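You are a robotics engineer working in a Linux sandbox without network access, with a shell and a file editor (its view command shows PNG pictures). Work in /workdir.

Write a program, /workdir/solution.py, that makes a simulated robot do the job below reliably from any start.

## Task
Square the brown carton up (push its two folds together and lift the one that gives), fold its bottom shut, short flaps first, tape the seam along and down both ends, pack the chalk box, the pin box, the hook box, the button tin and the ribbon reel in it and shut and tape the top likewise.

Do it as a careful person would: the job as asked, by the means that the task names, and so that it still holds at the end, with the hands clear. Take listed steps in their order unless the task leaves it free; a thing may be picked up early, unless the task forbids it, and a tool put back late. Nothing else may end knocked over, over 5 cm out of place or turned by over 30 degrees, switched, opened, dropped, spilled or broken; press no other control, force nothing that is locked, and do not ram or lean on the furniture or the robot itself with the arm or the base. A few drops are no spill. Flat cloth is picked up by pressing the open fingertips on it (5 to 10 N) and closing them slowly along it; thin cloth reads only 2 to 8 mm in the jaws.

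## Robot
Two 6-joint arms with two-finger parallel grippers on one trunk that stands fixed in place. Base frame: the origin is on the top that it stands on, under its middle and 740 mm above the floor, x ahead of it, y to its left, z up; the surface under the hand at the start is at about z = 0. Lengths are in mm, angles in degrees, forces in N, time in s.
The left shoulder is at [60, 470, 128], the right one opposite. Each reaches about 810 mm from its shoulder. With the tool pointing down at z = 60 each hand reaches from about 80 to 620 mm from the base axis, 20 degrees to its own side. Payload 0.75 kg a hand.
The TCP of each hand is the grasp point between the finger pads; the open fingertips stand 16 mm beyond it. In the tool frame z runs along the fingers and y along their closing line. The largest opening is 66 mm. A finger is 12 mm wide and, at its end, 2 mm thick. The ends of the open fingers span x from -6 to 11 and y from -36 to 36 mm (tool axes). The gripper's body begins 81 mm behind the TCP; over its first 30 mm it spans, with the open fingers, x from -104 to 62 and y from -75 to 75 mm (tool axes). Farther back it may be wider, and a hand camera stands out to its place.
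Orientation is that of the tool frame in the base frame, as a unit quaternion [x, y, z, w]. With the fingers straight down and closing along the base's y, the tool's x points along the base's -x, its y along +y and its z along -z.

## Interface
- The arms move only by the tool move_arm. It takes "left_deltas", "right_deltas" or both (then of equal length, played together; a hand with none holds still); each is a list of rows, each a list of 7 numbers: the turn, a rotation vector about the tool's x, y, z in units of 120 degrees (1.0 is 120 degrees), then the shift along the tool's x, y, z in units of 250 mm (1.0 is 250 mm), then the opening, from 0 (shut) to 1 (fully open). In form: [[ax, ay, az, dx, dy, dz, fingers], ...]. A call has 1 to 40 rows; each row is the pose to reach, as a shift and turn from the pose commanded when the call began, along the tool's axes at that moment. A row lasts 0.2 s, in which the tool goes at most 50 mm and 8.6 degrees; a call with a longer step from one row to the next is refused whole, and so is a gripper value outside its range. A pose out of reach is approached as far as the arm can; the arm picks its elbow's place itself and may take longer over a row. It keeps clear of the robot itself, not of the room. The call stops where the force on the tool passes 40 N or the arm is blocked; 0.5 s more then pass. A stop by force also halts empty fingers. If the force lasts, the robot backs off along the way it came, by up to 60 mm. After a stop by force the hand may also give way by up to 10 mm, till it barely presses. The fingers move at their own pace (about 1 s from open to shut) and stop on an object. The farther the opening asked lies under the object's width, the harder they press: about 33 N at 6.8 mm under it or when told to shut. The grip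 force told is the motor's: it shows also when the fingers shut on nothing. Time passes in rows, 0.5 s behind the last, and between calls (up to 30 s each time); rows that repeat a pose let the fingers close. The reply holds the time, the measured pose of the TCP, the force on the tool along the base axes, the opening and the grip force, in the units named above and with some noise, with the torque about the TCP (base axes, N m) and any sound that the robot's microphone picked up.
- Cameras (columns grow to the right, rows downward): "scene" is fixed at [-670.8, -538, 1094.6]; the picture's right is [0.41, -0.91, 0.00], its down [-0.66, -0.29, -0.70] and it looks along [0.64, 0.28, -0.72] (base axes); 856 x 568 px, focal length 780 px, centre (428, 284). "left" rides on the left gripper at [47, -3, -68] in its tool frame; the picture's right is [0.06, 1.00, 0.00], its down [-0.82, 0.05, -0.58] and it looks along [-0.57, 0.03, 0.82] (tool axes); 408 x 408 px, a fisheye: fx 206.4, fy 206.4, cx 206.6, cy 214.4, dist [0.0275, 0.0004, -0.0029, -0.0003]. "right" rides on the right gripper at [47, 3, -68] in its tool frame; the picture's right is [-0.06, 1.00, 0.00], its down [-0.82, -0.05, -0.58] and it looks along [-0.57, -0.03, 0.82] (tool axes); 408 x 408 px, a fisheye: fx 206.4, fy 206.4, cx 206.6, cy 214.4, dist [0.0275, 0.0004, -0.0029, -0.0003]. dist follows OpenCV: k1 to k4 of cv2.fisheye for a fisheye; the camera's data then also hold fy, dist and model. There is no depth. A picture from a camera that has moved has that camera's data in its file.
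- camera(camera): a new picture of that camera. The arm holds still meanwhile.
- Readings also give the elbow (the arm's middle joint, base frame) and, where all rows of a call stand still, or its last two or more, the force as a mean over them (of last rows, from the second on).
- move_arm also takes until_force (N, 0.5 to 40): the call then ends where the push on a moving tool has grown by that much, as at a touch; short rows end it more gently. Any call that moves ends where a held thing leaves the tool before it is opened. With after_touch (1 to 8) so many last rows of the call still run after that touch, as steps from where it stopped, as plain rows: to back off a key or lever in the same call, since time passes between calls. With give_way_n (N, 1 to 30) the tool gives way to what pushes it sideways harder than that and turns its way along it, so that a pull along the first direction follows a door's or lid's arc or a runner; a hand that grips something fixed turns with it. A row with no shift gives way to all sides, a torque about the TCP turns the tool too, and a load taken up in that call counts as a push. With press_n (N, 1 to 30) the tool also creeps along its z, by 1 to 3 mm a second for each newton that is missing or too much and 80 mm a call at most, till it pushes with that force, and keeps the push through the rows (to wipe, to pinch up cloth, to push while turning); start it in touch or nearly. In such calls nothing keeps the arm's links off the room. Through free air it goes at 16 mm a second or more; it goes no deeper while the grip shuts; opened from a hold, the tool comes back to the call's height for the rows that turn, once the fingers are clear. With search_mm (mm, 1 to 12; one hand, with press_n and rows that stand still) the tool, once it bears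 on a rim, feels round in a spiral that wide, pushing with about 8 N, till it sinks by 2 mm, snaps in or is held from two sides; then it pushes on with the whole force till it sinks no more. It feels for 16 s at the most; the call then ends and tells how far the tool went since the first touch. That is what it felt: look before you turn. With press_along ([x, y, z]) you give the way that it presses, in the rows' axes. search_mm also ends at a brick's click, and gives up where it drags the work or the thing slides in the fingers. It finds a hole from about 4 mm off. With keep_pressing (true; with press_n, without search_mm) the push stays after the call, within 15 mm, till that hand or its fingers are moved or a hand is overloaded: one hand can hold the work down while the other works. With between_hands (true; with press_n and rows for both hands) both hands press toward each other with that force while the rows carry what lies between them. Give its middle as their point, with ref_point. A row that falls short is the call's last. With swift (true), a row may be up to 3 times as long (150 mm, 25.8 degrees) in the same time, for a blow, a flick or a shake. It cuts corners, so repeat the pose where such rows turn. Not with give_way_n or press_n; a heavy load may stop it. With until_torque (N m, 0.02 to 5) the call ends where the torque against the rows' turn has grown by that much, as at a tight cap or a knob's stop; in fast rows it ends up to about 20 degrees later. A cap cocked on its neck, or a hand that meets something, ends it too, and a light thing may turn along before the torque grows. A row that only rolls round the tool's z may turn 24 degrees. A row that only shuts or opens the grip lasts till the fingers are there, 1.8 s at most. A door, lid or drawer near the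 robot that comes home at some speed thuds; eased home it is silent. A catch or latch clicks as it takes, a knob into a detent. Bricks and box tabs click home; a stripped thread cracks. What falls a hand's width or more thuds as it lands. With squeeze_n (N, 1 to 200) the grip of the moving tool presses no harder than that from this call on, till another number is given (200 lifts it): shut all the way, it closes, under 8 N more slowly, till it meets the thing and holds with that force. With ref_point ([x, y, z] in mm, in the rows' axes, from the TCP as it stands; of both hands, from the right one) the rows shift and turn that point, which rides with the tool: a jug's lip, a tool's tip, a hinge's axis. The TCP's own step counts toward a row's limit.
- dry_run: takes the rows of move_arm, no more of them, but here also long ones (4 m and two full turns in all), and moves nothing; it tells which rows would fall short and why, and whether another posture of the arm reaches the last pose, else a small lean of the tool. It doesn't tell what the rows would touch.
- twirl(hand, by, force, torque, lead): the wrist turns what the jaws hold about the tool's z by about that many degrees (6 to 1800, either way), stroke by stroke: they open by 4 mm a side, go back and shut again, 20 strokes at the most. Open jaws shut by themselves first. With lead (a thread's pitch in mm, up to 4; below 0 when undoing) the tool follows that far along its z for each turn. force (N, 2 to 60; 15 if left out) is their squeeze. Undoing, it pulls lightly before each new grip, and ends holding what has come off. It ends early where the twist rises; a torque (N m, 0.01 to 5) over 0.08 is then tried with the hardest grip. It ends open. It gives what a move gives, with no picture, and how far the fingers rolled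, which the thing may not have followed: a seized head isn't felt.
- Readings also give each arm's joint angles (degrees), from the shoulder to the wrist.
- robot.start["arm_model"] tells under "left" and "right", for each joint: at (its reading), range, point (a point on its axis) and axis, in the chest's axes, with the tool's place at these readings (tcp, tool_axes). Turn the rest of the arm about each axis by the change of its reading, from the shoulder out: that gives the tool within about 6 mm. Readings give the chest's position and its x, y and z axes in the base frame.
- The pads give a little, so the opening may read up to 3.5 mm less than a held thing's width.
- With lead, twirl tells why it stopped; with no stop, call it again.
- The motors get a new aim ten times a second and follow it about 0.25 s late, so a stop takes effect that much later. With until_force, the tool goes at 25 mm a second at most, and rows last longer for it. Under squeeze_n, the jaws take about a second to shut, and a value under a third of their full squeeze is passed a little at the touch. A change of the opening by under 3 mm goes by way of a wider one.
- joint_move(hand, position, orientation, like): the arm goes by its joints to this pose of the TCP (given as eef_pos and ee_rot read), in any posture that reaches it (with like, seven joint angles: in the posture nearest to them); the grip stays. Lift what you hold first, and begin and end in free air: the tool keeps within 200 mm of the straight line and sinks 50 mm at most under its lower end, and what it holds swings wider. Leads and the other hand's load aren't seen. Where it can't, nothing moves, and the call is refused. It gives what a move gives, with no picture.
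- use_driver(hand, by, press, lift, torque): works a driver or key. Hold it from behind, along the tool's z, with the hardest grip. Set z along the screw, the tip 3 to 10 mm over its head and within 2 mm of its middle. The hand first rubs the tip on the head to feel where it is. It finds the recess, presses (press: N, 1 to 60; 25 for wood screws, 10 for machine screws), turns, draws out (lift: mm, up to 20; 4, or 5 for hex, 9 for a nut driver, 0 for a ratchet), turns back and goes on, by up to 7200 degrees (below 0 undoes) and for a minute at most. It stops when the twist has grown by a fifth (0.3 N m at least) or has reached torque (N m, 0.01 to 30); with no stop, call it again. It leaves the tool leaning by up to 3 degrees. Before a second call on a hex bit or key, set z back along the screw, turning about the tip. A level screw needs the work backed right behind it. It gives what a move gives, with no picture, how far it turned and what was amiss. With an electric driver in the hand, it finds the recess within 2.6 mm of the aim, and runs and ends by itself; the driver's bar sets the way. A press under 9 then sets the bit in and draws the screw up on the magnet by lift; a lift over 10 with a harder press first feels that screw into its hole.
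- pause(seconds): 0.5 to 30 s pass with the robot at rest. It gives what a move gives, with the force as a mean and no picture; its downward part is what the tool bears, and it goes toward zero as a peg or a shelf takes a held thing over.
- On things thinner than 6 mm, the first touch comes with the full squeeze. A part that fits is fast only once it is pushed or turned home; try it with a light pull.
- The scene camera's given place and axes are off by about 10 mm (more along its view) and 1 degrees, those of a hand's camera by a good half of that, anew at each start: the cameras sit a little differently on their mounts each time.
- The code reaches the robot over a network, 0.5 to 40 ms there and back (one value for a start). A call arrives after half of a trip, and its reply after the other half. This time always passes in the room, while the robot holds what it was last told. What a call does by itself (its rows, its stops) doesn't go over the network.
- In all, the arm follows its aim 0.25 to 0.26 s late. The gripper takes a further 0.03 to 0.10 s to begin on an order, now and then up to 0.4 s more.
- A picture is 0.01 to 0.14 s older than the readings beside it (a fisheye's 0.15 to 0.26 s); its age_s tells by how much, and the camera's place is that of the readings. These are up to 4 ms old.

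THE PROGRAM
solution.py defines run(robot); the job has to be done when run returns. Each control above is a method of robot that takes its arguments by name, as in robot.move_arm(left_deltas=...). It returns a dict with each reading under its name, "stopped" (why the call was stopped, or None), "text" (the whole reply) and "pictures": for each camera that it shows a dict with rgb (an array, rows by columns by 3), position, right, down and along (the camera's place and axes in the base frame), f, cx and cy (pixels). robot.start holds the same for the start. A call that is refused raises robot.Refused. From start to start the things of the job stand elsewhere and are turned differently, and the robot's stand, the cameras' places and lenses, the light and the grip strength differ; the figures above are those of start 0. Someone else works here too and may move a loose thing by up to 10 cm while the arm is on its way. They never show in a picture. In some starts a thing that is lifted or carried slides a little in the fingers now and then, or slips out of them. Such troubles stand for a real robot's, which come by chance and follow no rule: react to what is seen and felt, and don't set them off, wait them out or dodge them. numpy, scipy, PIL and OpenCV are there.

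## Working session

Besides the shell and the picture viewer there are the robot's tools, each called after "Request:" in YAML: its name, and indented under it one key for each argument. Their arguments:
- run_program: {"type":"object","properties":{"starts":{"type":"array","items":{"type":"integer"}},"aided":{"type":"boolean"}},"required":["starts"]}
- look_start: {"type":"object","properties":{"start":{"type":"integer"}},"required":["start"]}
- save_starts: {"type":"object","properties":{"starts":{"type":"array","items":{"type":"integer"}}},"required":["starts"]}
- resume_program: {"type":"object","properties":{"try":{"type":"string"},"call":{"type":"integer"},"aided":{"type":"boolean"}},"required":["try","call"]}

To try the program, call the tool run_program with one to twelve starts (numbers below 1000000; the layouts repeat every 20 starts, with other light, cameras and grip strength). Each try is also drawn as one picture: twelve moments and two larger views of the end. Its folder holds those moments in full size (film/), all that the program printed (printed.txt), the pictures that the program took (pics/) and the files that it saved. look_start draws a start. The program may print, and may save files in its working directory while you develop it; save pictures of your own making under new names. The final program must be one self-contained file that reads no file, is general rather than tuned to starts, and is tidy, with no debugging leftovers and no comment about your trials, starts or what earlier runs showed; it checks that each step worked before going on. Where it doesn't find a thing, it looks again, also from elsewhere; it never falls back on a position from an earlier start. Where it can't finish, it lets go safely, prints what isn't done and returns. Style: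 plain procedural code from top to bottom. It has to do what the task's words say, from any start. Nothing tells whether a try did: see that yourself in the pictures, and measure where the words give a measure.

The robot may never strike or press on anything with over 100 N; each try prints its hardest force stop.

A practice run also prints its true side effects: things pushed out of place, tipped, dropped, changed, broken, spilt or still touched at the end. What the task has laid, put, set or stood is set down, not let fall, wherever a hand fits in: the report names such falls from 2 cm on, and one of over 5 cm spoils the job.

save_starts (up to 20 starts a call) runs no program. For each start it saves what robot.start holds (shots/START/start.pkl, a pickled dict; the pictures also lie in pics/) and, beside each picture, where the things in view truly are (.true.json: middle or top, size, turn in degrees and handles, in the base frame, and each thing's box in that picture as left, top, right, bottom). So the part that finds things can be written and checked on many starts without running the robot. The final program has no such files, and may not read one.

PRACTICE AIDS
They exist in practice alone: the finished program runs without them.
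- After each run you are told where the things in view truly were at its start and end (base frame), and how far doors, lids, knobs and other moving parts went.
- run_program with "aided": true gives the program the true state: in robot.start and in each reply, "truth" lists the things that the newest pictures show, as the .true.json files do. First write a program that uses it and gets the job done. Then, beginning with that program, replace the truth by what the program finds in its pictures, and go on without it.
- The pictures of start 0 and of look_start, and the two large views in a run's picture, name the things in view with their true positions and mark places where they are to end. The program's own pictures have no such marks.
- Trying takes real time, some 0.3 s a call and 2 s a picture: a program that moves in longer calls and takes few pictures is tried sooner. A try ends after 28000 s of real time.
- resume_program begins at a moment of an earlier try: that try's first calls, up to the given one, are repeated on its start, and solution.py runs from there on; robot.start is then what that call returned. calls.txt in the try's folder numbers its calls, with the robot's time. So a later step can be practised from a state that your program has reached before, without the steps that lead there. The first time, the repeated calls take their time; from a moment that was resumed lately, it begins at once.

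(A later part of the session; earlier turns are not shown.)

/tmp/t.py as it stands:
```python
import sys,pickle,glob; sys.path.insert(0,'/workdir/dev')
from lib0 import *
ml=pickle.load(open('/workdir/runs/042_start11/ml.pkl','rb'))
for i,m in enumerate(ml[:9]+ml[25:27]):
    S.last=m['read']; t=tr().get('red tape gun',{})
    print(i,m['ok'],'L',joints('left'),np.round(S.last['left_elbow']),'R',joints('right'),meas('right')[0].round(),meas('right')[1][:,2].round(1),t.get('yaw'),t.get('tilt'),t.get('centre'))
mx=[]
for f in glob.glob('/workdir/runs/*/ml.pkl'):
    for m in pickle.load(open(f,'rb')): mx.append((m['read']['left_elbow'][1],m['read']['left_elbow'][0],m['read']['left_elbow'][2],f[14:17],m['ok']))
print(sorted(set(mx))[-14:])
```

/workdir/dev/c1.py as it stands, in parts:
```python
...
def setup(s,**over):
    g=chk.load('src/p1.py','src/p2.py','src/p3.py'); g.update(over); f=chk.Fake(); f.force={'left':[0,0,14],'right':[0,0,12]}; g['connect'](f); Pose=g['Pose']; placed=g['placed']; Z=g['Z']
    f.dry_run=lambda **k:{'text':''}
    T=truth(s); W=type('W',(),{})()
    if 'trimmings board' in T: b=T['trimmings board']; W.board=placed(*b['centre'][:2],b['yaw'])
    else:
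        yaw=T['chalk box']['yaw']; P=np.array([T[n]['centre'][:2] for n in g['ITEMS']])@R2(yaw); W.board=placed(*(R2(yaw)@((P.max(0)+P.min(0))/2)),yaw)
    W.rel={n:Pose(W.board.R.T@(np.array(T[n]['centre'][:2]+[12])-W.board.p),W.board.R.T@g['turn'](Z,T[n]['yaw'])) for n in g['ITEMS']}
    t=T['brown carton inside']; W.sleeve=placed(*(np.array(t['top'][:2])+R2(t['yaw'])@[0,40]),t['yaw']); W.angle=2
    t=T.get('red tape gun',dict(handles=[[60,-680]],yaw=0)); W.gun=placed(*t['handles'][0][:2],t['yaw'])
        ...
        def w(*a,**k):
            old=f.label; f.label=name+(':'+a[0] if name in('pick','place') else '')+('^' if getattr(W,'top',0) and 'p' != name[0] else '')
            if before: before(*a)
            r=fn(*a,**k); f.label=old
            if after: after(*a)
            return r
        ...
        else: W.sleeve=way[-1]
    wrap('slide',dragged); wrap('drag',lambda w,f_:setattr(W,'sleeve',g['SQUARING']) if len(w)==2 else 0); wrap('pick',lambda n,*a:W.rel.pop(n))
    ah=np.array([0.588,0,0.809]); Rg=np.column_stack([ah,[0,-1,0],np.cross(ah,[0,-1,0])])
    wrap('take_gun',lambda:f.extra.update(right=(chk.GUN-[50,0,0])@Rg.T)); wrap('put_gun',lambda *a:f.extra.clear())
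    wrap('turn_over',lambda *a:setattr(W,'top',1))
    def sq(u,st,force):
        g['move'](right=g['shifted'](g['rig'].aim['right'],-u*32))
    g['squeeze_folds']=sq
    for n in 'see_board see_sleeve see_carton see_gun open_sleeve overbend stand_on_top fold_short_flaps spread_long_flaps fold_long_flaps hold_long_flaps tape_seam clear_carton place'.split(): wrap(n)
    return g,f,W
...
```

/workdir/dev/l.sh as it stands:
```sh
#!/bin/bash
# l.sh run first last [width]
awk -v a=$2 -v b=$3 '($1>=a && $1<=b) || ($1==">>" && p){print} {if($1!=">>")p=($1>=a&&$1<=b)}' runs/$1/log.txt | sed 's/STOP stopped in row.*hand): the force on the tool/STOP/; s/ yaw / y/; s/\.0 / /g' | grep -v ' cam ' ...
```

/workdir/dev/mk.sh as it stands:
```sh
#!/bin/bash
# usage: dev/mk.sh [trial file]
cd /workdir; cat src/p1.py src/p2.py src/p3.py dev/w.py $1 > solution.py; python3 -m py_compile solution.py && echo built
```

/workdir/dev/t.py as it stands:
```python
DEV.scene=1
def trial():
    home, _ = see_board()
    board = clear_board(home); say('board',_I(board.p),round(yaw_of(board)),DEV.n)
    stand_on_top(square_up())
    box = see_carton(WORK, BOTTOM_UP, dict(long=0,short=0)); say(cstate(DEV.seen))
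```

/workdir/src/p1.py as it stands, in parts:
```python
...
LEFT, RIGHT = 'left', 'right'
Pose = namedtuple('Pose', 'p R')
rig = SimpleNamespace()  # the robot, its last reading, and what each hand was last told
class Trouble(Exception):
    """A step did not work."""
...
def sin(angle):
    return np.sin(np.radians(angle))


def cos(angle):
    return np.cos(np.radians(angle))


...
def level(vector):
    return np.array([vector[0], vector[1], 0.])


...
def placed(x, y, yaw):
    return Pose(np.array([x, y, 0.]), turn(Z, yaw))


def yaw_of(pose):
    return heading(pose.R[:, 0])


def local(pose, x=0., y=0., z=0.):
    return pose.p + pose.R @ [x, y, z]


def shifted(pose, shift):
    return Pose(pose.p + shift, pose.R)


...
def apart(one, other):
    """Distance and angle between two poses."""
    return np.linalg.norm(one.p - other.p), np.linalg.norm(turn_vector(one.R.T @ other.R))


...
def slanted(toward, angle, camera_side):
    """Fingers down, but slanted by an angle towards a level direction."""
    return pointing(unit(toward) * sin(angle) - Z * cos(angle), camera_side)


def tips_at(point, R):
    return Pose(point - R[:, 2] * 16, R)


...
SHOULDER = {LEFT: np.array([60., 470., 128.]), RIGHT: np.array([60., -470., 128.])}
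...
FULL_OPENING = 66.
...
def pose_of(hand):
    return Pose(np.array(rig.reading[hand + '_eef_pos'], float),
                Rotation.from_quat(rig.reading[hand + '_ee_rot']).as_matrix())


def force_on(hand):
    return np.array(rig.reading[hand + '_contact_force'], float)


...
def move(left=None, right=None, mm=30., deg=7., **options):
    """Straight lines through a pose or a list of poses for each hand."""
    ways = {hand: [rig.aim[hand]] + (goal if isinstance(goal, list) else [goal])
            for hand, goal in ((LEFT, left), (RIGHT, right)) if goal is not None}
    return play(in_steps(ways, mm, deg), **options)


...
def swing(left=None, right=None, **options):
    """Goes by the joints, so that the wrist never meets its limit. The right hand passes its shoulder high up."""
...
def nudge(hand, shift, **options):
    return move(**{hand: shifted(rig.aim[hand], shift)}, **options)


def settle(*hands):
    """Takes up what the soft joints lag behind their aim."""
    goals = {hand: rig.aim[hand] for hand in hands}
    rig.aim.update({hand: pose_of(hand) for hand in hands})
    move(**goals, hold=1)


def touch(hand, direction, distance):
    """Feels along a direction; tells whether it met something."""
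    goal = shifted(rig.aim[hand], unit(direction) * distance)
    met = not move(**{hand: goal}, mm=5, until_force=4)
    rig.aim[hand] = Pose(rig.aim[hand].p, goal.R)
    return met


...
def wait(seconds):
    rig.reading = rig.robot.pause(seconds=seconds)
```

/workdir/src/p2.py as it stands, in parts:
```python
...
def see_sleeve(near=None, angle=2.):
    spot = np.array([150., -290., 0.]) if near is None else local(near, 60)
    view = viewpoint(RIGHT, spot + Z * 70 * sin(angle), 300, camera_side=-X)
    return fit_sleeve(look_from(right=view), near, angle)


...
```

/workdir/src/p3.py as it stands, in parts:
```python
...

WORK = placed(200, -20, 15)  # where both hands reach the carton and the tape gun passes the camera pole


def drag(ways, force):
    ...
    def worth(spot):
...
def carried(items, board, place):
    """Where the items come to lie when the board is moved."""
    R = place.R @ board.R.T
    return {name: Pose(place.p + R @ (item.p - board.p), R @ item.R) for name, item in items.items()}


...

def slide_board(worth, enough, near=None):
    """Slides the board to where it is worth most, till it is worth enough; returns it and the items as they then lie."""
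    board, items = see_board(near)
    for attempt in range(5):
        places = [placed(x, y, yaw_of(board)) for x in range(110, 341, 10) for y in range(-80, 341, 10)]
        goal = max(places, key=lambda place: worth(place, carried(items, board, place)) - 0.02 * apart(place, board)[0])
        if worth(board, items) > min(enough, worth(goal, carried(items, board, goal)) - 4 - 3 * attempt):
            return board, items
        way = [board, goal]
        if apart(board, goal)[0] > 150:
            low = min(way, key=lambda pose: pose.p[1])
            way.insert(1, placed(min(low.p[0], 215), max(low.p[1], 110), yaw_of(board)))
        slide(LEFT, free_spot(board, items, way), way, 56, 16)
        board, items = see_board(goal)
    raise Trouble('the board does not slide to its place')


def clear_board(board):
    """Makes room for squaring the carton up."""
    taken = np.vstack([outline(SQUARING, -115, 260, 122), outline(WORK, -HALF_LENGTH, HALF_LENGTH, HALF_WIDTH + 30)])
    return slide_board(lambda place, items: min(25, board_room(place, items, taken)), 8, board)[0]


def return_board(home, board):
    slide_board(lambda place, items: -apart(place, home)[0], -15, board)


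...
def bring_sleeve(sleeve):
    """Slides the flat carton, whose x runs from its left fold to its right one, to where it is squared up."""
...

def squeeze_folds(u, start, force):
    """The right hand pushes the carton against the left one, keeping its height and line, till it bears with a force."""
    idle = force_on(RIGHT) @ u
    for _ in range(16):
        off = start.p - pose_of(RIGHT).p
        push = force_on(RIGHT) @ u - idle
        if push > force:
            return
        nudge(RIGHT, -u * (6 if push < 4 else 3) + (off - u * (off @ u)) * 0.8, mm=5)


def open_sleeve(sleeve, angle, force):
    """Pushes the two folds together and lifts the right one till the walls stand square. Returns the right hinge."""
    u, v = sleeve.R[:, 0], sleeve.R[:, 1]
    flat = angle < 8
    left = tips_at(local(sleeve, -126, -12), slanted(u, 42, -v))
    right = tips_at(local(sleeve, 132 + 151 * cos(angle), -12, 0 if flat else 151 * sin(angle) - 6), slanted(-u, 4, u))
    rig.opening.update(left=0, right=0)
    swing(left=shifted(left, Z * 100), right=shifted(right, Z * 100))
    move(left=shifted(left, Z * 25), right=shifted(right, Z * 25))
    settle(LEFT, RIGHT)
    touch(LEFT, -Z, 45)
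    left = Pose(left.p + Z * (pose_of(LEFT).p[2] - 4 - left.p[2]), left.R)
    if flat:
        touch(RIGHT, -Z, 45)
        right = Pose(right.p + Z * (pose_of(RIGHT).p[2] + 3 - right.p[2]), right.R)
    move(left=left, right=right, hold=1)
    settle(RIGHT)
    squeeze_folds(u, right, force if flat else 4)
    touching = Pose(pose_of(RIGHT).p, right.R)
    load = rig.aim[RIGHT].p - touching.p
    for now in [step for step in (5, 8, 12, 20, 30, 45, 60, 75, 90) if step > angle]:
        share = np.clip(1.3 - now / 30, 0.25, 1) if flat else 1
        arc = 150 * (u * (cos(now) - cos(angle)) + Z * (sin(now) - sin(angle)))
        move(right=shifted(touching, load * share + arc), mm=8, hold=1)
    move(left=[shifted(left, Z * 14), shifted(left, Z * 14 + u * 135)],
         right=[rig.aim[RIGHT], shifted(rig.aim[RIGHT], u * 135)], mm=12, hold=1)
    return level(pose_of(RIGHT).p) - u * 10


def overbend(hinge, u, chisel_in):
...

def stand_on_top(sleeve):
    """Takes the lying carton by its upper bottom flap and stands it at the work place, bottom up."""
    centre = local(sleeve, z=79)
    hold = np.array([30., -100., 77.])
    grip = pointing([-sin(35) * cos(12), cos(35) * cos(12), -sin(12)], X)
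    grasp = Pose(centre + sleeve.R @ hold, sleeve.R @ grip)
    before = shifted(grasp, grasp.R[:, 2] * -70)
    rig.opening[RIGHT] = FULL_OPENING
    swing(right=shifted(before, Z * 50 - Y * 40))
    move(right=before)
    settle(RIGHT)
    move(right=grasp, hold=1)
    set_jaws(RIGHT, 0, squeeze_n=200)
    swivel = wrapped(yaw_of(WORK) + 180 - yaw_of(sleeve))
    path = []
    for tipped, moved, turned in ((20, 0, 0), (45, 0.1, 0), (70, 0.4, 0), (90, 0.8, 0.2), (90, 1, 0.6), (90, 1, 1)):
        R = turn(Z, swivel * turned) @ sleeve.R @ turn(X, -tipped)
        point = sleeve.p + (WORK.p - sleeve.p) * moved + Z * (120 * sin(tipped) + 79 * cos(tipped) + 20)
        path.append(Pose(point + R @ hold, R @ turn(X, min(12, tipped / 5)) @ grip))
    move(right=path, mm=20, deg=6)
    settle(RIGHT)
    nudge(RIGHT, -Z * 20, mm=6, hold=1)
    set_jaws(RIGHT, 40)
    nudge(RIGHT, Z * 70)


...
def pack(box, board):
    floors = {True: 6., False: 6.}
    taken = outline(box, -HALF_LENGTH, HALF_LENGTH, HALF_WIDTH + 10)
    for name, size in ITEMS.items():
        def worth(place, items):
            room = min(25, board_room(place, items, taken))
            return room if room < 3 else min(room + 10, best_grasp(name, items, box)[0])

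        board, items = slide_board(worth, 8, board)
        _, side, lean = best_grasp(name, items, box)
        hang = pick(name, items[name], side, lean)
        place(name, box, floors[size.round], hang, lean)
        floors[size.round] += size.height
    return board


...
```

Request:
run_program:
  starts: [7,0]
  aided: true

```text
start 7: the program ran to its end; ended at 103 s after 81 calls; force stops 1, the hardest at 44 N; side effects: pk goods was pushed out of place; carton back is still touched; picture: runs/047_start7/film.png
truly, at the start (base frame, mm): brown carton middle [68.0, -226.0, 2.0], turned -111.0 degrees; chalk box middle [256.0, 164.0, 26.0], turned -105.0 degrees; brown carton inside top [31.0, -212.0, 79.0], turned -111.0 degrees; pin box middle [125.0, 6.0, 23.0], turned -98.0 degrees; hook box middle [144.0, 104.0, 25.0], turned -102.0 degrees; button tin middle [220.0, -18.0, 26.0], turned -101.0 degrees; ribbon reel middle [240.0, 72.0, 26.0], turned -111.0 degrees; carton leaflet middle [402.0, -312.0, 133.0], turned -85.0 degrees; trimmings board middle [191.0, 83.0, 6.0], turned -101.0 degrees; brown carton left top flap middle [156.0, -221.0, 8.0], turned to 0.0 degrees (shut 90.0, open 0.0); brown carton left wall middle [81.0, -193.0, 8.0], turned to 2.0 degrees (shut 90.0, open 0.0); brown carton front top flap middle [147.0, -255.0, 2.0], turned to 0.0 degrees (shut 90.0, open 0.0); green t-shirt middle [583.0, 54.0, 29.0]; brown carton left bottom flap middle [6.0, -165.0, 8.0], turned to 0.0 degrees (shut 90.0, open 0.0); brown carton back top flap middle [94.0, -395.0, 11.0], turned to 0.0 degrees (shut 90.0, open 0.0); brown carton front bottom flap middle [-10.0, -196.0, 2.0], turned to 0.0 degrees (shut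 90.0, open 0.0)
truly, at the end (base frame, mm): brown carton middle [120.0, -139.0, 2.0], turned -121.0 degrees; chalk box middle [197.0, 374.0, 26.0], turned -98.0 degrees; brown carton inside top [86.0, -119.0, 79.0], turned -121.0 degrees; pin box middle [86.0, 202.0, 23.0], turned -91.0 degrees; hook box middle [91.0, 303.0, 25.0], turned -96.0 degrees; button tin middle [182.0, 189.0, 26.0], turned -95.0 degrees; ribbon reel middle [193.0, 275.0, 26.0], turned -105.0 degrees; brown carton back wall middle [174.0, -47.0, 111.0], turned to 45.0 degrees (shut 90.0, open 0.0); brown carton right wall middle [90.0, -189.0, 58.0], turned to 135.0 degrees (shut 90.0, open 0.0); brown carton back bottom flap middle [102.0, -5.0, 111.0], turned to 0.1 degrees (shut 90.0, open 0.0); brown carton back top flap middle [246.0, -90.0, 111.0], turned to 0.5 degrees (shut 90.0, open 0.0); brown carton right bottom flap middle [21.0, -148.0, 58.0], turned to 0.0 degrees (shut 90.0, open 0.0); brown carton right top flap middle [159.0, -230.0, 58.0], turned to -0.0 degrees (shut 90.0, open 0.0); brown carton left wall middle [203.0, 3.0, 55.0], turned to 135.0 degrees (shut 90.0, open 0.0); brown carton front bottom flap middle [48.0, -96.0, 2.0], turned to 0.2 degrees (shut 90.0, open 0.0); brown carton front top flap middle [192.0, -181.0, 2.0], turned to 0.5 degrees (shut 90.0, open 0.0)
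truly, parts that move: brown carton left top flap turns from 90 (shut) to 0 (open) degrees: 0 at the start, 0 to 0 on the way, -0 at the end; brown carton left wall turns from 90 (shut) to 0 (open) degrees: 2 at the start, 2 to 135 on the way, 135 at the end; brown carton front top flap turns from 90 (shut) to 0 (open) degrees: 0 at the start, 0 to 0.5 on the way, 0.5 at the end; brown carton left bottom flap turns from 90 (shut) to 0 (open) degrees: 0 at the start, 0 to 0 on the way, -0 at the end; brown carton back top flap turns from 90 (shut) to 0 (open) degrees: 0 at the start, 0 to 0.6 on the way, 0.5 at the end; brown carton front bottom flap turns from 90 (shut) to 0 (open) degrees: 0 at the start, -0.4 to 0.2 on the way, 0.2 at the end; brown carton back wall turns from 90 (shut) to 0 (open) degrees: 178 at the start, 45 to 178 on the way, 45 at the end; brown carton back bottom flap turns from 90 (shut) to 0 (open) degrees: 0 at the start, 0 to 0.1 on the way, 0.1 at the end
board 140,279,0 -96 22
47-78 open_sleeve t94 c 127,-133,88 yaw 58 v 85,-53,0 lW=96
  !81 overbend stopped in row 18 (right hand): the force on the tool passed its limit at 44 N (the readings are from after the stop); the commanded pose is now the measured one 
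      ~~~~~^^
  File "solution.py", line 1022, in trial
    stand_on_top(square_up())
                 ~~~~~~~~~^^
  File "solution.py", line 528, in square_up
    overbend(hinge, u, True)
    ~~~~~~~~^^^^^^^^^^^^^^^^
  File "solution.py", line 1000, in w
    try: r=fn(*a,**k)
           ~~^^^^^^^^
  File "solution.py", line 514, in overbend
    move(right=[at(angle, 8) for angle in (105, 115, 125, 135, 142)], mm=8, hold=1)
    ~~~~^^^^^^^^^^^^^^^^^^^^^^^^^^^^^^^^^^^^^^^^^^^^^^^^^^^^^^^^^^^^^^^^^^^^^^^^^^^
  File "solution.py", line 207, in move
    return play(in_steps(ways, mm, deg), **options)
  File "solution.py", line 188, in play
    raise Trouble('the arm was stopped: ' + stopped)
<run_path>.Trouble: the arm was stopped: stopped in row 18 (right hand): the force on the tool passed its limit at 44 N (the readings are from after the stop); the commanded pose is now the measured one

start 0: the program ran to its end; ended at 140 s after 113 calls; force stops 1, the hardest at 40 N; side effects: pk goods was pushed out of place; carton back is still touched; picture: runs/047_start0/film.png
truly, at the start (base frame, mm): chalk box middle [176.0, -107.0, 26.0], turned 96.0 degrees; brown carton inside top [117.0, -301.0, 79.0], turned -89.0 degrees; pin box middle [241.0, 87.0, 23.0], turned 104.0 degrees; hook box middle [258.0, -11.0, 25.0], turned 100.0 degrees; button tin middle [143.0, 76.0, 26.0], turned 100.0 degrees; ribbon reel middle [157.0, -15.0, 26.0], turned 90.0 degrees; brown carton back top flap middle [244.0, -448.0, 11.0], turned to 0.0 degrees (shut 90.0, open 0.0); brown carton back wall middle [160.0, -450.0, 11.0], turned to 178.0 degrees (shut 90.0, open 0.0); carton leaflet middle [502.0, -362.0, 133.0], turned -103.0 degrees; purple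 shorts middle [465.0, 284.0, 22.0]; brown carton front top flap middle [240.0, -298.0, 2.0], turned to 0.0 degrees (shut 90.0, open 0.0); red tape gun middle [179.0, -627.0, 29.0], turned 2.0 degrees; brown carton left top flap middle [236.0, -263.0, 8.0], turned to 0.0 degrees (shut 90.0, open 0.0); brown carton back bottom flap middle [76.0, -452.0, 11.0], turned to 0.0 degrees (shut 90.0, open 0.0); brown carton left wall middle [156.0, -265.0, 8.0], turned to 2.0 degrees (shut 90.0, open 0.0); brown carton front bottom flap middle [73.0, -302.0, 2.0], turned to 0.0 degrees (shut 90.0, open 0.0)
truly, at the end (base frame, mm): brown carton middle [119.0, -141.0, 2.0], turned -125.0 degrees; chalk box middle [214.0, 196.0, 26.0], turned 121.0 degrees; brown carton inside top [87.0, -119.0, 79.0], turned -125.0 degrees; pin box middle [191.0, 400.0, 23.0], turned 129.0 degrees; hook box middle [249.0, 318.0, 25.0], turned 125.0 degrees; button tin middle [108.0, 348.0, 26.0], turned 126.0 degrees; ribbon reel middle [160.0, 272.0, 26.0], turned 115.0 degrees; brown carton back wall middle [180.0, -55.0, 111.0], turned to 45.0 degrees (shut 90.0, open 0.0); brown carton back bottom flap middle [112.0, -6.0, 111.0], turned to 0.1 degrees (shut 90.0, open 0.0); brown carton right wall middle [85.0, -189.0, 58.0], turned to 135.0 degrees (shut 90.0, open 0.0); brown carton back top flap middle [249.0, -103.0, 111.0], turned to 0.5 degrees (shut 90.0, open 0.0); brown carton right bottom flap middle [20.0, -143.0, 58.0], turned to -0.0 degrees (shut 90.0, open 0.0); brown carton left wall middle [214.0, -7.0, 55.0], turned to 135.0 degrees (shut 90.0, open 0.0); brown carton front bottom flap middle [50.0, -93.0, 2.0], turned to 0.5 degrees (shut 90.0, open 0.0); brown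 carton right top flap middle [151.0, -235.0, 58.0], turned to -0.1 degrees (shut 90.0, open 0.0); brown carton left bottom flap middle [148.0, 39.0, 56.0], turned to 0.5 degrees (shut 90.0, open 0.0)
truly, parts that move: brown carton back top flap turns from 90 (shut) to 0 (open) degrees: 0 at the start, 0 to 0.5 on the way, 0.5 at the end; brown carton back wall turns from 90 (shut) to 0 (open) degrees: 178 at the start, 45 to 178 on the way, 45 at the end; brown carton front top flap turns from 90 (shut) to 0 (open) degrees: 0 at the start, 0 to 0.4 on the way, 0.4 at the end; brown carton left top flap turns from 90 (shut) to 0 (open) degrees: 0 at the start, 0 to 0 on the way, 0 at the end; brown carton back bottom flap turns from 90 (shut) to 0 (open) degrees: 0 at the start, 0 to 0.1 on the way, 0.1 at the end; brown carton left wall turns from 90 (shut) to 0 (open) degrees: 2 at the start, 2 to 135 on the way, 135 at the end; brown carton front bottom flap turns from 90 (shut) to 0 (open) degrees: 0 at the start, 0 to 0.5 on the way, 0.5 at the end; brown carton left bottom flap turns from 90 (shut) to 0 (open) degrees: 0 at the start, -0.2 to 0.6 on the way, 0.5 at the end
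board 187,271,0 117 37
77-110 open_sleeve t130 c 133,-140,88 yaw 55 v 82,-57,0 lW=97
  !113 overbend stopped in row 19 (right hand): the force on the tool passed its limit at 40 N (the readings are from after the stop); the commanded pose is now the measured one 
      ~~~~~^^
  File "solution.py", line 1022, in trial
    stand_on_top(square_up())
                 ~~~~~~~~~^^
  File "solution.py", line 528, in square_up
    overbend(hinge, u, True)
    ~~~~~~~~^^^^^^^^^^^^^^^^
  File "solution.py", line 1000, in w
    try: r=fn(*a,**k)
           ~~^^^^^^^^
  File "solution.py", line 514, in overbend
    move(right=[at(angle, 8) for angle in (105, 115, 125, 135, 142)], mm=8, hold=1)
    ~~~~^^^^^^^^^^^^^^^^^^^^^^^^^^^^^^^^^^^^^^^^^^^^^^^^^^^^^^^^^^^^^^^^^^^^^^^^^^^
  File "solution.py", line 207, in move
    return play(in_steps(ways, mm, deg), **options)
  File "solution.py", line 188, in play
    raise Trouble('the arm was stopped: ' + stopped)
<run_path>.Trouble: the arm was stopped: stopped in row 19 (right hand): the force on the tool passed its limit at 40 N (the readings are from after the stop); the commanded pose is now the measured one
```

```bash
cd /workdir; dev/l.sh 047_start0 8 37 75 | awk 'NR%2==1'; dev/l.sh 047_start0 56 113 | awk 'NR%2==1 || NR>42'; dev/l.sh 047_start7 77 81
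```

```text
8 drag t12 l 260,-83,29 e 0,2,27 F -2,2,1 w56 | B 207,-8 100 in 117,-301,79
10 drag t13 l 262,-90,29 e 3,-5,23 F -2,6,17 w56 | B 209,-11 100 in 117,-30
12 drag t16 l 256,-35,29 e -4,-16,27 F 2,-9,16 w55 | B 201,36 103 in 117,-3
14 drag t18 l 262,26,29 e -3,-20,27 F 1,-9,18 w55 | B 202,90 106 in 117,-30
16 drag t20 l 262,84,29 e 1,-20,24 F 1,-8,19 w55 | B 199,143 110 in 117,-30
18 drag t22 l 260,142,29 e 3,-19,19 F 3,-8,18 w56 | B 193,198 112 in 117,-3
20 drag t23 l 256,194,30 e 3,-19,17 F 3,-9,21 w55 | B 187,248 114 in 117,-3
22 drag t25 l 256,201,30 e 2,-11,14 F 2,-5,14 w55 | B 186,254 115 in 117,-3
24 see_board t28 l 228,240,283 e -1,1,-3 F -1,0,-2 w66 | B 185,255 115 in 1
27 drag t32 l 264,178,54 e -1,-1,6 F 0,0,1 w56 | B 185,255 115 in 117,-301,
29 drag t35 l 265,178,30 e 0,-1,27 F 1,0,1 w56 | B 185,255 115 in 117,-301,
31 drag t36 l 265,178,30 e 0,-1,8 F -2,0,16 w56 | B 185,254 115 in 117,-301
33 drag t38 l 270,200,30 e 0,-12,12 F -1,-7,16 w55 | B 188,269 117 in 117,-
35 drag t40 l 267,206,93 e -3,5,-7 F -1,1,-3 w56 | B 187,271 117 in 117,-30
>> board 187,271,0 117 37
56 drag t68 l 135,-110,44 e 1,3,1 F 1,-2,1 w0 | r 201,-270,51 e 1,2,2 F 0,1,2 w0 | in 96,-215,79 y-86 lW=2  
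58 drag t71 l 134,-115,19 e 0,-2,22 F 0,0,2 w0 | in 96,-216,79 y-86 lW=2 STOP changed  
60 drag t73 l 134,-117,19 e 0,-4,10 F 1,0,4 w0 | r 201,-270,28 e 1,2,2 F 3,3,2 w0 | in 95,-217,79 y-86 lW=2  
62 drag t75 l 135,-107,18 e -10,-12,15 F -1,-7,8 w0 | r 199,-264,28 e 3,-3,4 F 2,-5,13 w0 | in 95,-209,79 y-87 lW=2  
64 drag t77 l 157,-72,19 e -28,-17,19 F -6,-4,12 w0 | r 191,-238,28 e 9,-7,3 F 3,-7,11 w0 | in 100,-165,79 y-98 lW=2  
66 drag t79 l 195,-42,20 e -13,-17,19 F -1,-10,10 w0 | r 177,-212,28 e 2,-4,5 F 0,-5,13 w0 | in 114,-117,79 y-115 lW=2  
68 drag t81 l 215,-1,20 e -11,-17,18 F -1,-7,12 w0 | r 188,-171,28 e -2,-4,5 F -2,-4,10 w0 | in 131,-73,79 y-118 lW=2  
70 drag t83 l 238,36,21 e -12,-18,16 F -1,-6,13 w0 | r 202,-132,28 e 0,-5,4 F -2,-4,7 w0 | in 150,-31,79 y-121 lW=2  
72 drag t84 l 239,38,20 e -10,-17,12 F -2,-7,10 w0 | r 202,-131,27 e 2,-5,4 F 0,-3,8 w0 | in 150,-30,79 y-121 lW=2  
74 bring_sleeve t87 l 242,167,166 e 3,-1,-4 F 2,-3,-1 w0 | in 150,-30,79 y-121 lW=2  
77 open_sleeve t94 l 243,76,111 e -2,4,-1 F -1,2,0 w0 | r 28,-290,116 e 0,-3,0 F -1,1,0 w0 | in 150,-30,79 y-121 lW=2  
79 open_sleeve t96 l 244,72,37 e 0,-1,0 F 1,-2,1 w0 | r 28,-292,36 e 1,-4,-4 F 0,-3,-1 w0 | in 150,-30,79 y-121 lW=2  
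81 open_sleeve t100 r 28,-290,16 e 0,-2,20 F -1,-2,7 w0 | in 150,-30,79 y-121 lW=2 STOP changed 
83 open_sleeve t102 r 28,-289,18 e 0,-1,-1 F 0,0,-2 w0 | in 150,-30,79 y-121 lW=2  
85 squeeze_folds t103 r 33,-279,19 e -1,-1,1 F 0,-3,1 w0 | in 150,-30,79 y-121 lW=2  
87 squeeze_folds t105 r 39,-268,19 e -1,-1,1 F 0,-3,1 w0 | in 150,-29,79 y-121 lW=2  
89 squeeze_folds t107 r 45,-259,19 e -1,-2,1 F -1,-3,0 w0 | in 157,-21,79 y-121 lW=2  
91 squeeze_folds t109 r 49,-253,18 e -3,-4,0 F -2,-6,1 w0 | in 161,-16,79 y-121 lW=2  
93 squeeze_folds t110 r 50,-250,19 e -4,-6,-1 F -3,-6,0 w0 | in 164,-12,79 y-122 lW=2  
95 squeeze_folds t112 r 51,-248,18 e -6,-9,-3 F -6,-12,-1 w0 | in 164,-11,80 y-122 lW=2  
97 squeeze_folds t113 r 53,-245,19 e -8,-11,-3 F -7,-14,0 w0 | in 167,-9,81 y-122 lW=2  
99 squeeze_folds t114 r 55,-242,18 e -9,-13,-4 F -6,-16,0 w0 | in 170,-6,80 y-122 lW=2  
100 open_sleeve t115 r 56,-242,22 e -8,-13,-8 F -6,-11,-3 w0 | in 171,-5,81 y-122 lW=2  
101 open_sleeve t116 r 56,-241,31 e -9,-13,-8 F -8,-10,-2 w0 | in 172,-3,84 y-122 lW=2  
102 open_sleeve t117 r 56,-240,41 e -9,-12,-8 F -7,-12,-2 w0 | in 173,-1,87 y-122 lW=2  
103 open_sleeve t119 r 56,-238,60 e -9,-12,-7 F -7,-11,-2 w0 | in 175,3,92 y-123 lW=2  
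104 open_sleeve t120 r 57,-232,82 e -11,-11,-8 F -8,-14,1 w0 | in 179,8,98 y-123 lW=2  
105 open_sleeve t122 r 59,-212,115 e -21,-11,-5 F -13,-22,4 w0 | in 190,25,106 y-125 lW=2  
106 open_sleeve t123 r 91,-176,145 e -5,-1,1 F -2,-4,0 w0 | in 180,5,84 y-125 lW=54  
107 open_sleeve t125 r 110,-144,160 e -5,-1,1 F -2,-4,-1 w0 | in 176,2,82 y-125 lW=73  
108 open_sleeve t127 r 130,-111,165 e -4,-1,1 F -2,-5,-1 w0 | c 206,-23,81 y54 v 81,-58,0 lW=90  
109 open_sleeve t130 l 188,-36,19 e 13,7,0 F 2,6,-1 w0 | r 62,-224,166 e -3,2,2 F -2,0,1 w0 | c 133,-140,91 y56 v 82,-57,0 lW=97  
>> 77-110 open_sleeve t130 c 133,-140,88 y55 v 82,-57,0 lW=97
111 overbend t133 r 78,-191,158 e -5,-2,2 F -2,-5,3 w0 | in 66,-161,90 y-125 lW=121  
112 overbend t135 l 227,44,178 e 0,2,-11 F 0,0,-2 w0 | in 75,-149,79 y-125 lW=113  
113 overbend t140 r 125,-105,126 e -9,0,31 F 0,2,3 w0 | in 87,-119,79 y-125 lW=135 STOP passed 
>>       ~~~~~^^
77 open_sleeve t94 l 186,-28,20 e 13,8,-1 F 0,8,1 w0 | r 54,-222,171 e 0,2,4 F 0,2,13 w0 | c 127,-133,89 y58 v 85,-53,0 lW=96  
>> 47-78 open_sleeve t94 c 127,-133,88 y58 v 85,-53,0 lW=96
79 overbend t96 r 72,-193,157 e -4,-6,1 F -3,-6,-1 w0 | in 66,-159,94 y-123 lW=125  
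80 overbend t99 l 228,49,181 e 1,0,-10 F 0,0,-3 w0 | in 70,-154,79 y-121 lW=117  
81 overbend t104 r 119,-110,129 e -9,-7,34 F 2,4,6 w0 | in 86,-119,79 y-121 lW=135 STOP passed 
>>       ~~~~~^^
```

```bash
cd /workdir
python3 - <<'E'
s=open('src/p3.py').read()
a=s.index('def squeeze_folds('); b=s.index('def stand_on_top')
s=s[:a]+'''def squeeze_folds(u, start, force):
    """The right hand pushes the carton against the left one, keeping its height and line, till it bears with a force."""
    idle = force_on(RIGHT) @ u
    for _ in range(22):
        off = start.p - pose_of(RIGHT).p
        push = force_on(RIGHT) @ u - idle
        if push > force:
            return
        move(left=shifted(rig.aim[LEFT], u * 3.5 * (push > 5)),
             right=shifted(rig.aim[RIGHT], -u * (2.5 if push > 5 else 6) + (off - u * (off @ u)) * 0.8), mm=5)


def open_sleeve(sleeve, angle, force):
    """Pushes the two folds together and lifts the right one till the walls stand about square. Returns the right hinge."""
    u, v = sleeve.R[:, 0], sleeve.R[:, 1]
    flat = angle < 8
    left = tips_at(local(sleeve, -126, -12), slanted(u, 42, -v))
    right = tips_at(local(sleeve, 132 + 151 * cos(angle), -12, 0 if flat else 151 * sin(angle) - 6), slanted(-u, 4, u))
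    rig.opening.update(left=0, right=0)
    swing(left=shifted(left, Z * 100), right=shifted(right, Z * 100))
    move(left=shifted(left, Z * 25), right=shifted(right, Z * 25))
    settle(LEFT, RIGHT)
    touch(LEFT, -Z, 45)
    left = Pose(left.p + Z * (pose_of(LEFT).p[2] - 4 - left.p[2]), left.R)
    if flat:
        touch(RIGHT, -Z, 45)
        right = Pose(right.p + Z * (pose_of(RIGHT).p[2] + 3 - right.p[2]), right.R)
    move(left=left, right=right, hold=1)
    settle(RIGHT)
    squeeze_folds(u, right, force if flat else 4)
    touching = {hand: Pose(pose_of(hand).p, rig.aim[hand].R) for hand in SHOULDER}
    load = {hand: rig.aim[hand].p - touching[hand].p for hand in SHOULDER}
    for now in [step for step in (5, 8, 12, 20, 30, 45, 60, 75, 84) if step > angle]:
        share = np.clip(1.3 - now / 30, 0.3, 1) if flat else 1
        arc = 150 * (u * (cos(now) - cos(angle)) + Z * (sin(now) - sin(angle)))
        move(left=shifted(touching[LEFT], level(load[LEFT]) * share - Z * 4),
             right=shifted(touching[RIGHT], load[RIGHT] * share + arc), mm=8, hold=1)
    return level(pose_of(LEFT).p) + u * 238


def overbend(hinge, u):
    """Leans the walls over as far as they go, so that they spring back to square. Returns where the right hinge ends."""
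    R = slanted(u, 26, u)

    def at(angle, sink):
        return tips_at(hinge + 153 * (u * cos(angle) + Z * sin(angle)) + u * 6 - Z * (6 + sink), R)

    move(right=[at(90, 0), at(97, 8)], deg=4, mm=8, hold=1)
    out = shifted(rig.aim[LEFT], Z * 40 - u * 30)
    move(left=[out, shifted(out, Z * 130 - u * 80)], mm=20)
    move(right=[at(105, 10), at(115, 10)], mm=8)
    move(right=[at(125, 10), at(135, 10), at(150, 10)], mm=5, until_force=15)
    hinge = level(pose_of(RIGHT).p + R[:, 2] * 16) + u * 102
    wait(3)
    move(right=[at(angle, min(8, (angle - 110) / 2)) for angle in (130, 120, 110, 100, 88, 76)], mm=10)
    nudge(RIGHT, Z * 80 + u * 20)
    return hinge


def square_up():
    """Returns the pose of the wall that the opened carton lies on."""
    sleeve, angle = see_sleeve()
    for force in (22, 26, 28, 28):
        if angle < 8:
            sleeve = bring_sleeve(sleeve)
        u = sleeve.R[:, 0]
        hinge = overbend(open_sleeve(sleeve, angle, force), u)
        sleeve, angle = see_sleeve(Pose(hinge - u * 112, sleeve.R), 90)
        if abs(angle - 90) < 10:
            return sleeve
    raise Trouble('the carton does not stay square')


def push_past_pole(sleeve):
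    """Pushes the opened carton along till the right hand can get at its bottom flaps."""
    u = sleeve.R[:, 0]
    travel = (sleeve.p[1] + 160) / -u[1]
    start = tips_at(local(sleeve, -132, 0, 65), slanted(u, 52, -u))
    rig.opening[LEFT] = FULL_OPENING
    swing(left=shifted(start, Z * 60 - u * 20))
    move(left=start)
    settle(LEFT)
    nudge(LEFT, u * (travel + 18), mm=12, hold=1)
    nudge(LEFT, Z * 110 + Y * 230 + X * 60)
    return see_sleeve(shifted(sleeve, u * travel), 90)[0]


'''+s[b:]
s=s.replace("stand_on_top(square_up())","stand_on_top(push_past_pole(square_up()))")
s=s.replace('''def slide_board(worth, enough, near=None):''','''def slide_board(worth, enough, near, stations):''').replace('''        places = [placed(x, y, yaw_of(board)) for x in range(110, 341, 10) for y in range(-80, 341, 10)]
''','''        places = [placed(x, y, yaw_of(board)) for x, y in stations]
''').replace("8, board)[0]","8, board, STATIONS)[0]").replace("-15, board)","-15, board, [home.p[:2]])").replace("slide_board(worth, 8, board)","slide_board(worth, 8, board, STATIONS)")
s=s.replace('''tape gun passes the camera pole
''','''tape gun passes the camera pole
STATIONS = [(x, y) for x in range(130, 251, 15) for y in range(180, 331, 15)]  # for the board, left of the carton
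''')
s=s.replace('''        goal = max(places, key=lambda place: worth(place, carried(items, board, place)) - 0.02 * apart(place, board)[0])
        if worth(board, items) > min(enough, worth(goal, carried(items, board, goal)) - 4 - 3 * attempt):
            return board, items
''','''        if worth(board, items) > enough:
            return board, items
        goal = max(places, key=lambda place: worth(place, carried(items, board, place)) - 0.02 * apart(place, board)[0])
        if worth(board, items) > worth(goal, carried(items, board, goal)) - 4 - 3 * attempt:
            return board, items
''')
open('src/p3.py','w').write(s)
s=open('dev/t.py').read().replace("stand_on_top(square_up())","stand_on_top(push_past_pole(square_up()))")
open('dev/t.py','w').write(s)
s=open('dev/c1.py').read().replace("overbend stand_on_top","overbend push_past_pole stand_on_top")
open('dev/c1.py','w').write(s)
s=open('dev/w.py').read().replace("overbend stand_on_top","overbend push_past_pole stand_on_top")
open('dev/w.py','w').write(s)
E
time python3 dev/c1.py 0 | head -12; dev/mk.sh dev/t.py
```

```text
see_board 
drag leaf 6 l#9[262, -61, 15]; hh 15 l#45[147, -93, 32]
see_sleeve q6 9 r#88[69, -211, 370]
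 
open_sleeve 
overbend q6 10 r#81[92, -173, 254]
push_past_pole 
stand_on_top q6 3 r#89[-70, -179, 221]
see_carton 
fold_short_flaps hh 20 l#103[275, -24, 148]
fold_long_flaps 
hold_long_flaps 
built
real	0m11.289s
user	0m11.134s
sys	0m0.181s
```

Request:
run_program:
  starts: [7,0]
  aided: true

```text
start 7: the program ran to its end; ended at 150 s after 108 calls; force stops 0; side effects: pk goods was pushed out of place; picture: runs/048_start7/film.png
truly, at the start (base frame, mm): brown carton middle [68.0, -226.0, 2.0], turned -111.0 degrees; chalk box middle [256.0, 164.0, 26.0], turned -105.0 degrees; brown carton inside top [31.0, -212.0, 79.0], turned -111.0 degrees; pin box middle [125.0, 6.0, 23.0], turned -98.0 degrees; hook box middle [144.0, 104.0, 25.0], turned -102.0 degrees; button tin middle [220.0, -18.0, 26.0], turned -101.0 degrees; ribbon reel middle [240.0, 72.0, 26.0], turned -111.0 degrees; carton leaflet middle [402.0, -312.0, 133.0], turned -85.0 degrees; trimmings board middle [191.0, 83.0, 6.0], turned -101.0 degrees; brown carton left top flap middle [156.0, -221.0, 8.0], turned to 0.0 degrees (shut 90.0, open 0.0); brown carton left wall middle [81.0, -193.0, 8.0], turned to 2.0 degrees (shut 90.0, open 0.0); brown carton front top flap middle [147.0, -255.0, 2.0], turned to 0.0 degrees (shut 90.0, open 0.0); green t-shirt middle [583.0, 54.0, 29.0]; brown carton left bottom flap middle [6.0, -165.0, 8.0], turned to 0.0 degrees (shut 90.0, open 0.0); brown carton back top flap middle [94.0, -395.0, 11.0], turned to 0.0 degrees (shut 90.0, open 0.0); brown carton front bottom flap middle [-10.0, -196.0, 2.0], turned to 0.0 degrees (shut 90.0, open 0.0)
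truly, at the end (base frame, mm): brown carton middle [166.0, 45.0, 122.0], turned -166.0 degrees; chalk box middle [219.0, 376.0, 26.0], turned -99.0 degrees; brown carton inside top [185.0, -29.0, 161.0], turned -166.0 degrees; pin box middle [104.0, 207.0, 23.0], turned -92.0 degrees; hook box middle [112.0, 307.0, 25.0], turned -97.0 degrees; button tin middle [203.0, 198.0, 26.0], turned -96.0 degrees; ribbon reel middle [212.0, 281.0, 26.0], turned -106.0 degrees; brown carton back bottom flap middle [182.0, -108.0, 205.0], turned to -0.5 degrees (shut 90.0, open 0.0); brown carton front bottom flap middle [166.0, 45.0, 205.0], turned to 0.1 degrees (shut 90.0, open 0.0); brown carton left bottom flap middle [282.0, -4.0, 201.0], turned to 1.4 degrees (shut 90.0, open 0.0); brown carton right bottom flap middle [65.0, -58.0, 201.0], turned to 0.0 degrees (shut 90.0, open 0.0); brown carton back wall middle [182.0, -107.0, 122.0], turned to 98.4 degrees (shut 90.0, open 0.0); brown carton left wall middle [282.0, -4.0, 122.0], turned to 81.6 degrees (shut 90.0, open 0.0); brown carton right wall middle [65.0, -58.0, 122.0], turned to 81.6 degrees (shut 90.0, open 0.0); brown carton back top flap middle [182.0, -107.0, 38.0], turned to 0.4 degrees (shut 90.0, open 0.0); brown carton front top flap middle [166.0, 44.0, 38.0], turned to 1.4 degrees (shut 90.0, open 0.0)
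truly, parts that move: brown carton left top flap turns from 90 (shut) to 0 (open) degrees: 0 at the start, 0 to 0 on the way, 0 at the end; brown carton left wall turns from 90 (shut) to 0 (open) degrees: 2 at the start, 2 to 135 on the way, 81.6 at the end; brown carton front top flap turns from 90 (shut) to 0 (open) degrees: 0 at the start, 0 to 1.4 on the way, 1.4 at the end; brown carton left bottom flap turns from 90 (shut) to 0 (open) degrees: 0 at the start, 0 to 5 on the way, 1.4 at the end; brown carton back top flap turns from 90 (shut) to 0 (open) degrees: 0 at the start, 0 to 0.6 on the way, 0.4 at the end; brown carton front bottom flap turns from 90 (shut) to 0 (open) degrees: 0 at the start, 0 to 0.1 on the way, 0.1 at the end; brown carton back wall turns from 90 (shut) to 0 (open) degrees: 178 at the start, 45 to 178 on the way, 98.4 at the end; brown carton back bottom flap turns from 90 (shut) to 0 (open) degrees: 0 at the start, -6.9 to 0 on the way, -0.5 at the end
board 161,285,0 -96 22
47-76 open_sleeve t88 c 197,-29,79 yaw 54 v 81,-59,-1 lW=81
77-84 overbend t108 c 211,-8,79 yaw 60 v 86,-51,0 lW=89
87-94 push_past_pole t125 lW=72
95-105 stand_on_top t147 c 175,-31,122 yaw 11 v 1,0,-100 lW=82
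c 179,-43,121 yaw 13 v 5,-12,-99 lW=82

start 0: the program ran to its end; ended at 147 s after 120 calls; force stops 0; side effects: pk goods was pushed out of place; picture: runs/048_start0/film.png
truly, at the start (base frame, mm): chalk box middle [176.0, -107.0, 26.0], turned 96.0 degrees; brown carton inside top [117.0, -301.0, 79.0], turned -89.0 degrees; pin box middle [241.0, 87.0, 23.0], turned 104.0 degrees; hook box middle [258.0, -11.0, 25.0], turned 100.0 degrees; button tin middle [143.0, 76.0, 26.0], turned 100.0 degrees; ribbon reel middle [157.0, -15.0, 26.0], turned 90.0 degrees; brown carton back top flap middle [244.0, -448.0, 11.0], turned to 0.0 degrees (shut 90.0, open 0.0); brown carton back wall middle [160.0, -450.0, 11.0], turned to 178.0 degrees (shut 90.0, open 0.0); carton leaflet middle [502.0, -362.0, 133.0], turned -103.0 degrees; purple shorts middle [465.0, 284.0, 22.0]; brown carton front top flap middle [240.0, -298.0, 2.0], turned to 0.0 degrees (shut 90.0, open 0.0); red tape gun middle [179.0, -627.0, 29.0], turned 2.0 degrees; brown carton left top flap middle [236.0, -263.0, 8.0], turned to 0.0 degrees (shut 90.0, open 0.0); brown carton back bottom flap middle [76.0, -452.0, 11.0], turned to 0.0 degrees (shut 90.0, open 0.0); brown carton left wall middle [156.0, -265.0, 8.0], turned to 2.0 degrees (shut 90.0, open 0.0); brown carton front bottom flap middle [73.0, -302.0, 2.0], turned to 0.0 degrees (shut 90.0, open 0.0)
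truly, at the end (base frame, mm): brown carton middle [214.0, -35.0, 2.0], turned -125.0 degrees; chalk box middle [215.0, 194.0, 26.0], turned 123.0 degrees; pin box middle [185.0, 397.0, 23.0], turned 131.0 degrees; hook box middle [246.0, 317.0, 25.0], turned 127.0 degrees; button tin middle [104.0, 342.0, 26.0], turned 128.0 degrees; ribbon reel middle [158.0, 268.0, 26.0], turned 117.0 degrees; brown carton left wall middle [276.0, 56.0, 79.0], turned to 88.8 degrees (shut 90.0, open 0.0); brown carton left bottom flap middle [210.0, 101.0, 79.0], turned to 0.5 degrees (shut 90.0, open 0.0); brown carton left top flap middle [342.0, 11.0, 79.0], turned to 0.0 degrees (shut 90.0, open 0.0); brown carton back wall middle [212.0, -37.0, 155.0], turned to 91.2 degrees (shut 90.0, open 0.0); brown carton back bottom flap middle [143.0, 10.0, 155.0], turned to 0.0 degrees (shut 90.0, open 0.0); brown carton back top flap middle [281.0, -85.0, 155.0], turned to 0.5 degrees (shut 90.0, open 0.0); purple shorts middle [465.0, 284.0, 22.0]; trimmings board middle [199.0, 298.0, 6.0], turned 128.0 degrees; brown carton front bottom flap middle [145.0, 13.0, 2.0], turned to 0.2 degrees (shut 90.0, open 0.0); brown carton right wall middle [150.0, -128.0, 79.0], turned to 88.8 degrees (shut 90.0, open 0.0)
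truly, parts that move: brown carton back top flap turns from 90 (shut) to 0 (open) degrees: 0 at the start, 0 to 0.5 on the way, 0.5 at the end; brown carton back wall turns from 90 (shut) to 0 (open) degrees: 178 at the start, 45 to 178 on the way, 91.2 at the end; brown carton front top flap turns from 90 (shut) to 0 (open) degrees: 0 at the start, 0 to 0.3 on the way, 0.3 at the end; brown carton left top flap turns from 90 (shut) to 0 (open) degrees: 0 at the start, 0 to 0 on the way, 0 at the end; brown carton back bottom flap turns from 90 (shut) to 0 (open) degrees: 0 at the start, 0 to 0 on the way, 0 at the end; brown carton left wall turns from 90 (shut) to 0 (open) degrees: 2 at the start, 2 to 135 on the way, 88.8 at the end; brown carton front bottom flap turns from 90 (shut) to 0 (open) degrees: 0 at the start, 0 to 0.5 on the way, 0.2 at the end; brown carton left bottom flap turns from 90 (shut) to 0 (open) degrees: 0 at the start, -0.1 to 0.5 on the way, 0.5 at the end
board 185,275,0 120 38
78-110 open_sleeve t125 c 203,-37,80 yaw 51 v 77,-64,1 lW=82
111-118 overbend t144 c 213,-36,79 yaw 55 v 82,-57,0 lW=89
raceback (most recent call last):
  File "solution.py", line 1031, in run
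    if 'trial' in globals(): connect(Spy(robot)); trial()
                                                  ~~~~~^^
  File "solution.py", line 1040, in trial
    stand_on_top(push_past_pole(square_up()))
                                ~~~~~~~~~^^
  File "solution.py", line 533, in square_up
    sleeve, angle = see_sleeve(Pose(hinge - u * 112, sleeve.R), 90)
                    ~~~~~~~~~~^^^^^^^^^^^^^^^^^^^^^^^^^^^^^^^^^^^^^
  File "solution.py", line 1018, in w
    try: r=fn(*a,**k)
           ~~^^^^^^^^
  File "solution.py", line 310, in see_sleeve
    return fit_sleeve(look_from(right=view), near, angle)
  File "solution.py", line 998, in true_sleeve
    T=seen_now(pics); t=T['brown carton inside']; P=placed(*t['top'][:2],t['yaw'])
                        ~^^^^^^^^^^^^^^^^^^^^^^^
KeyError: 'brown carton inside'
```

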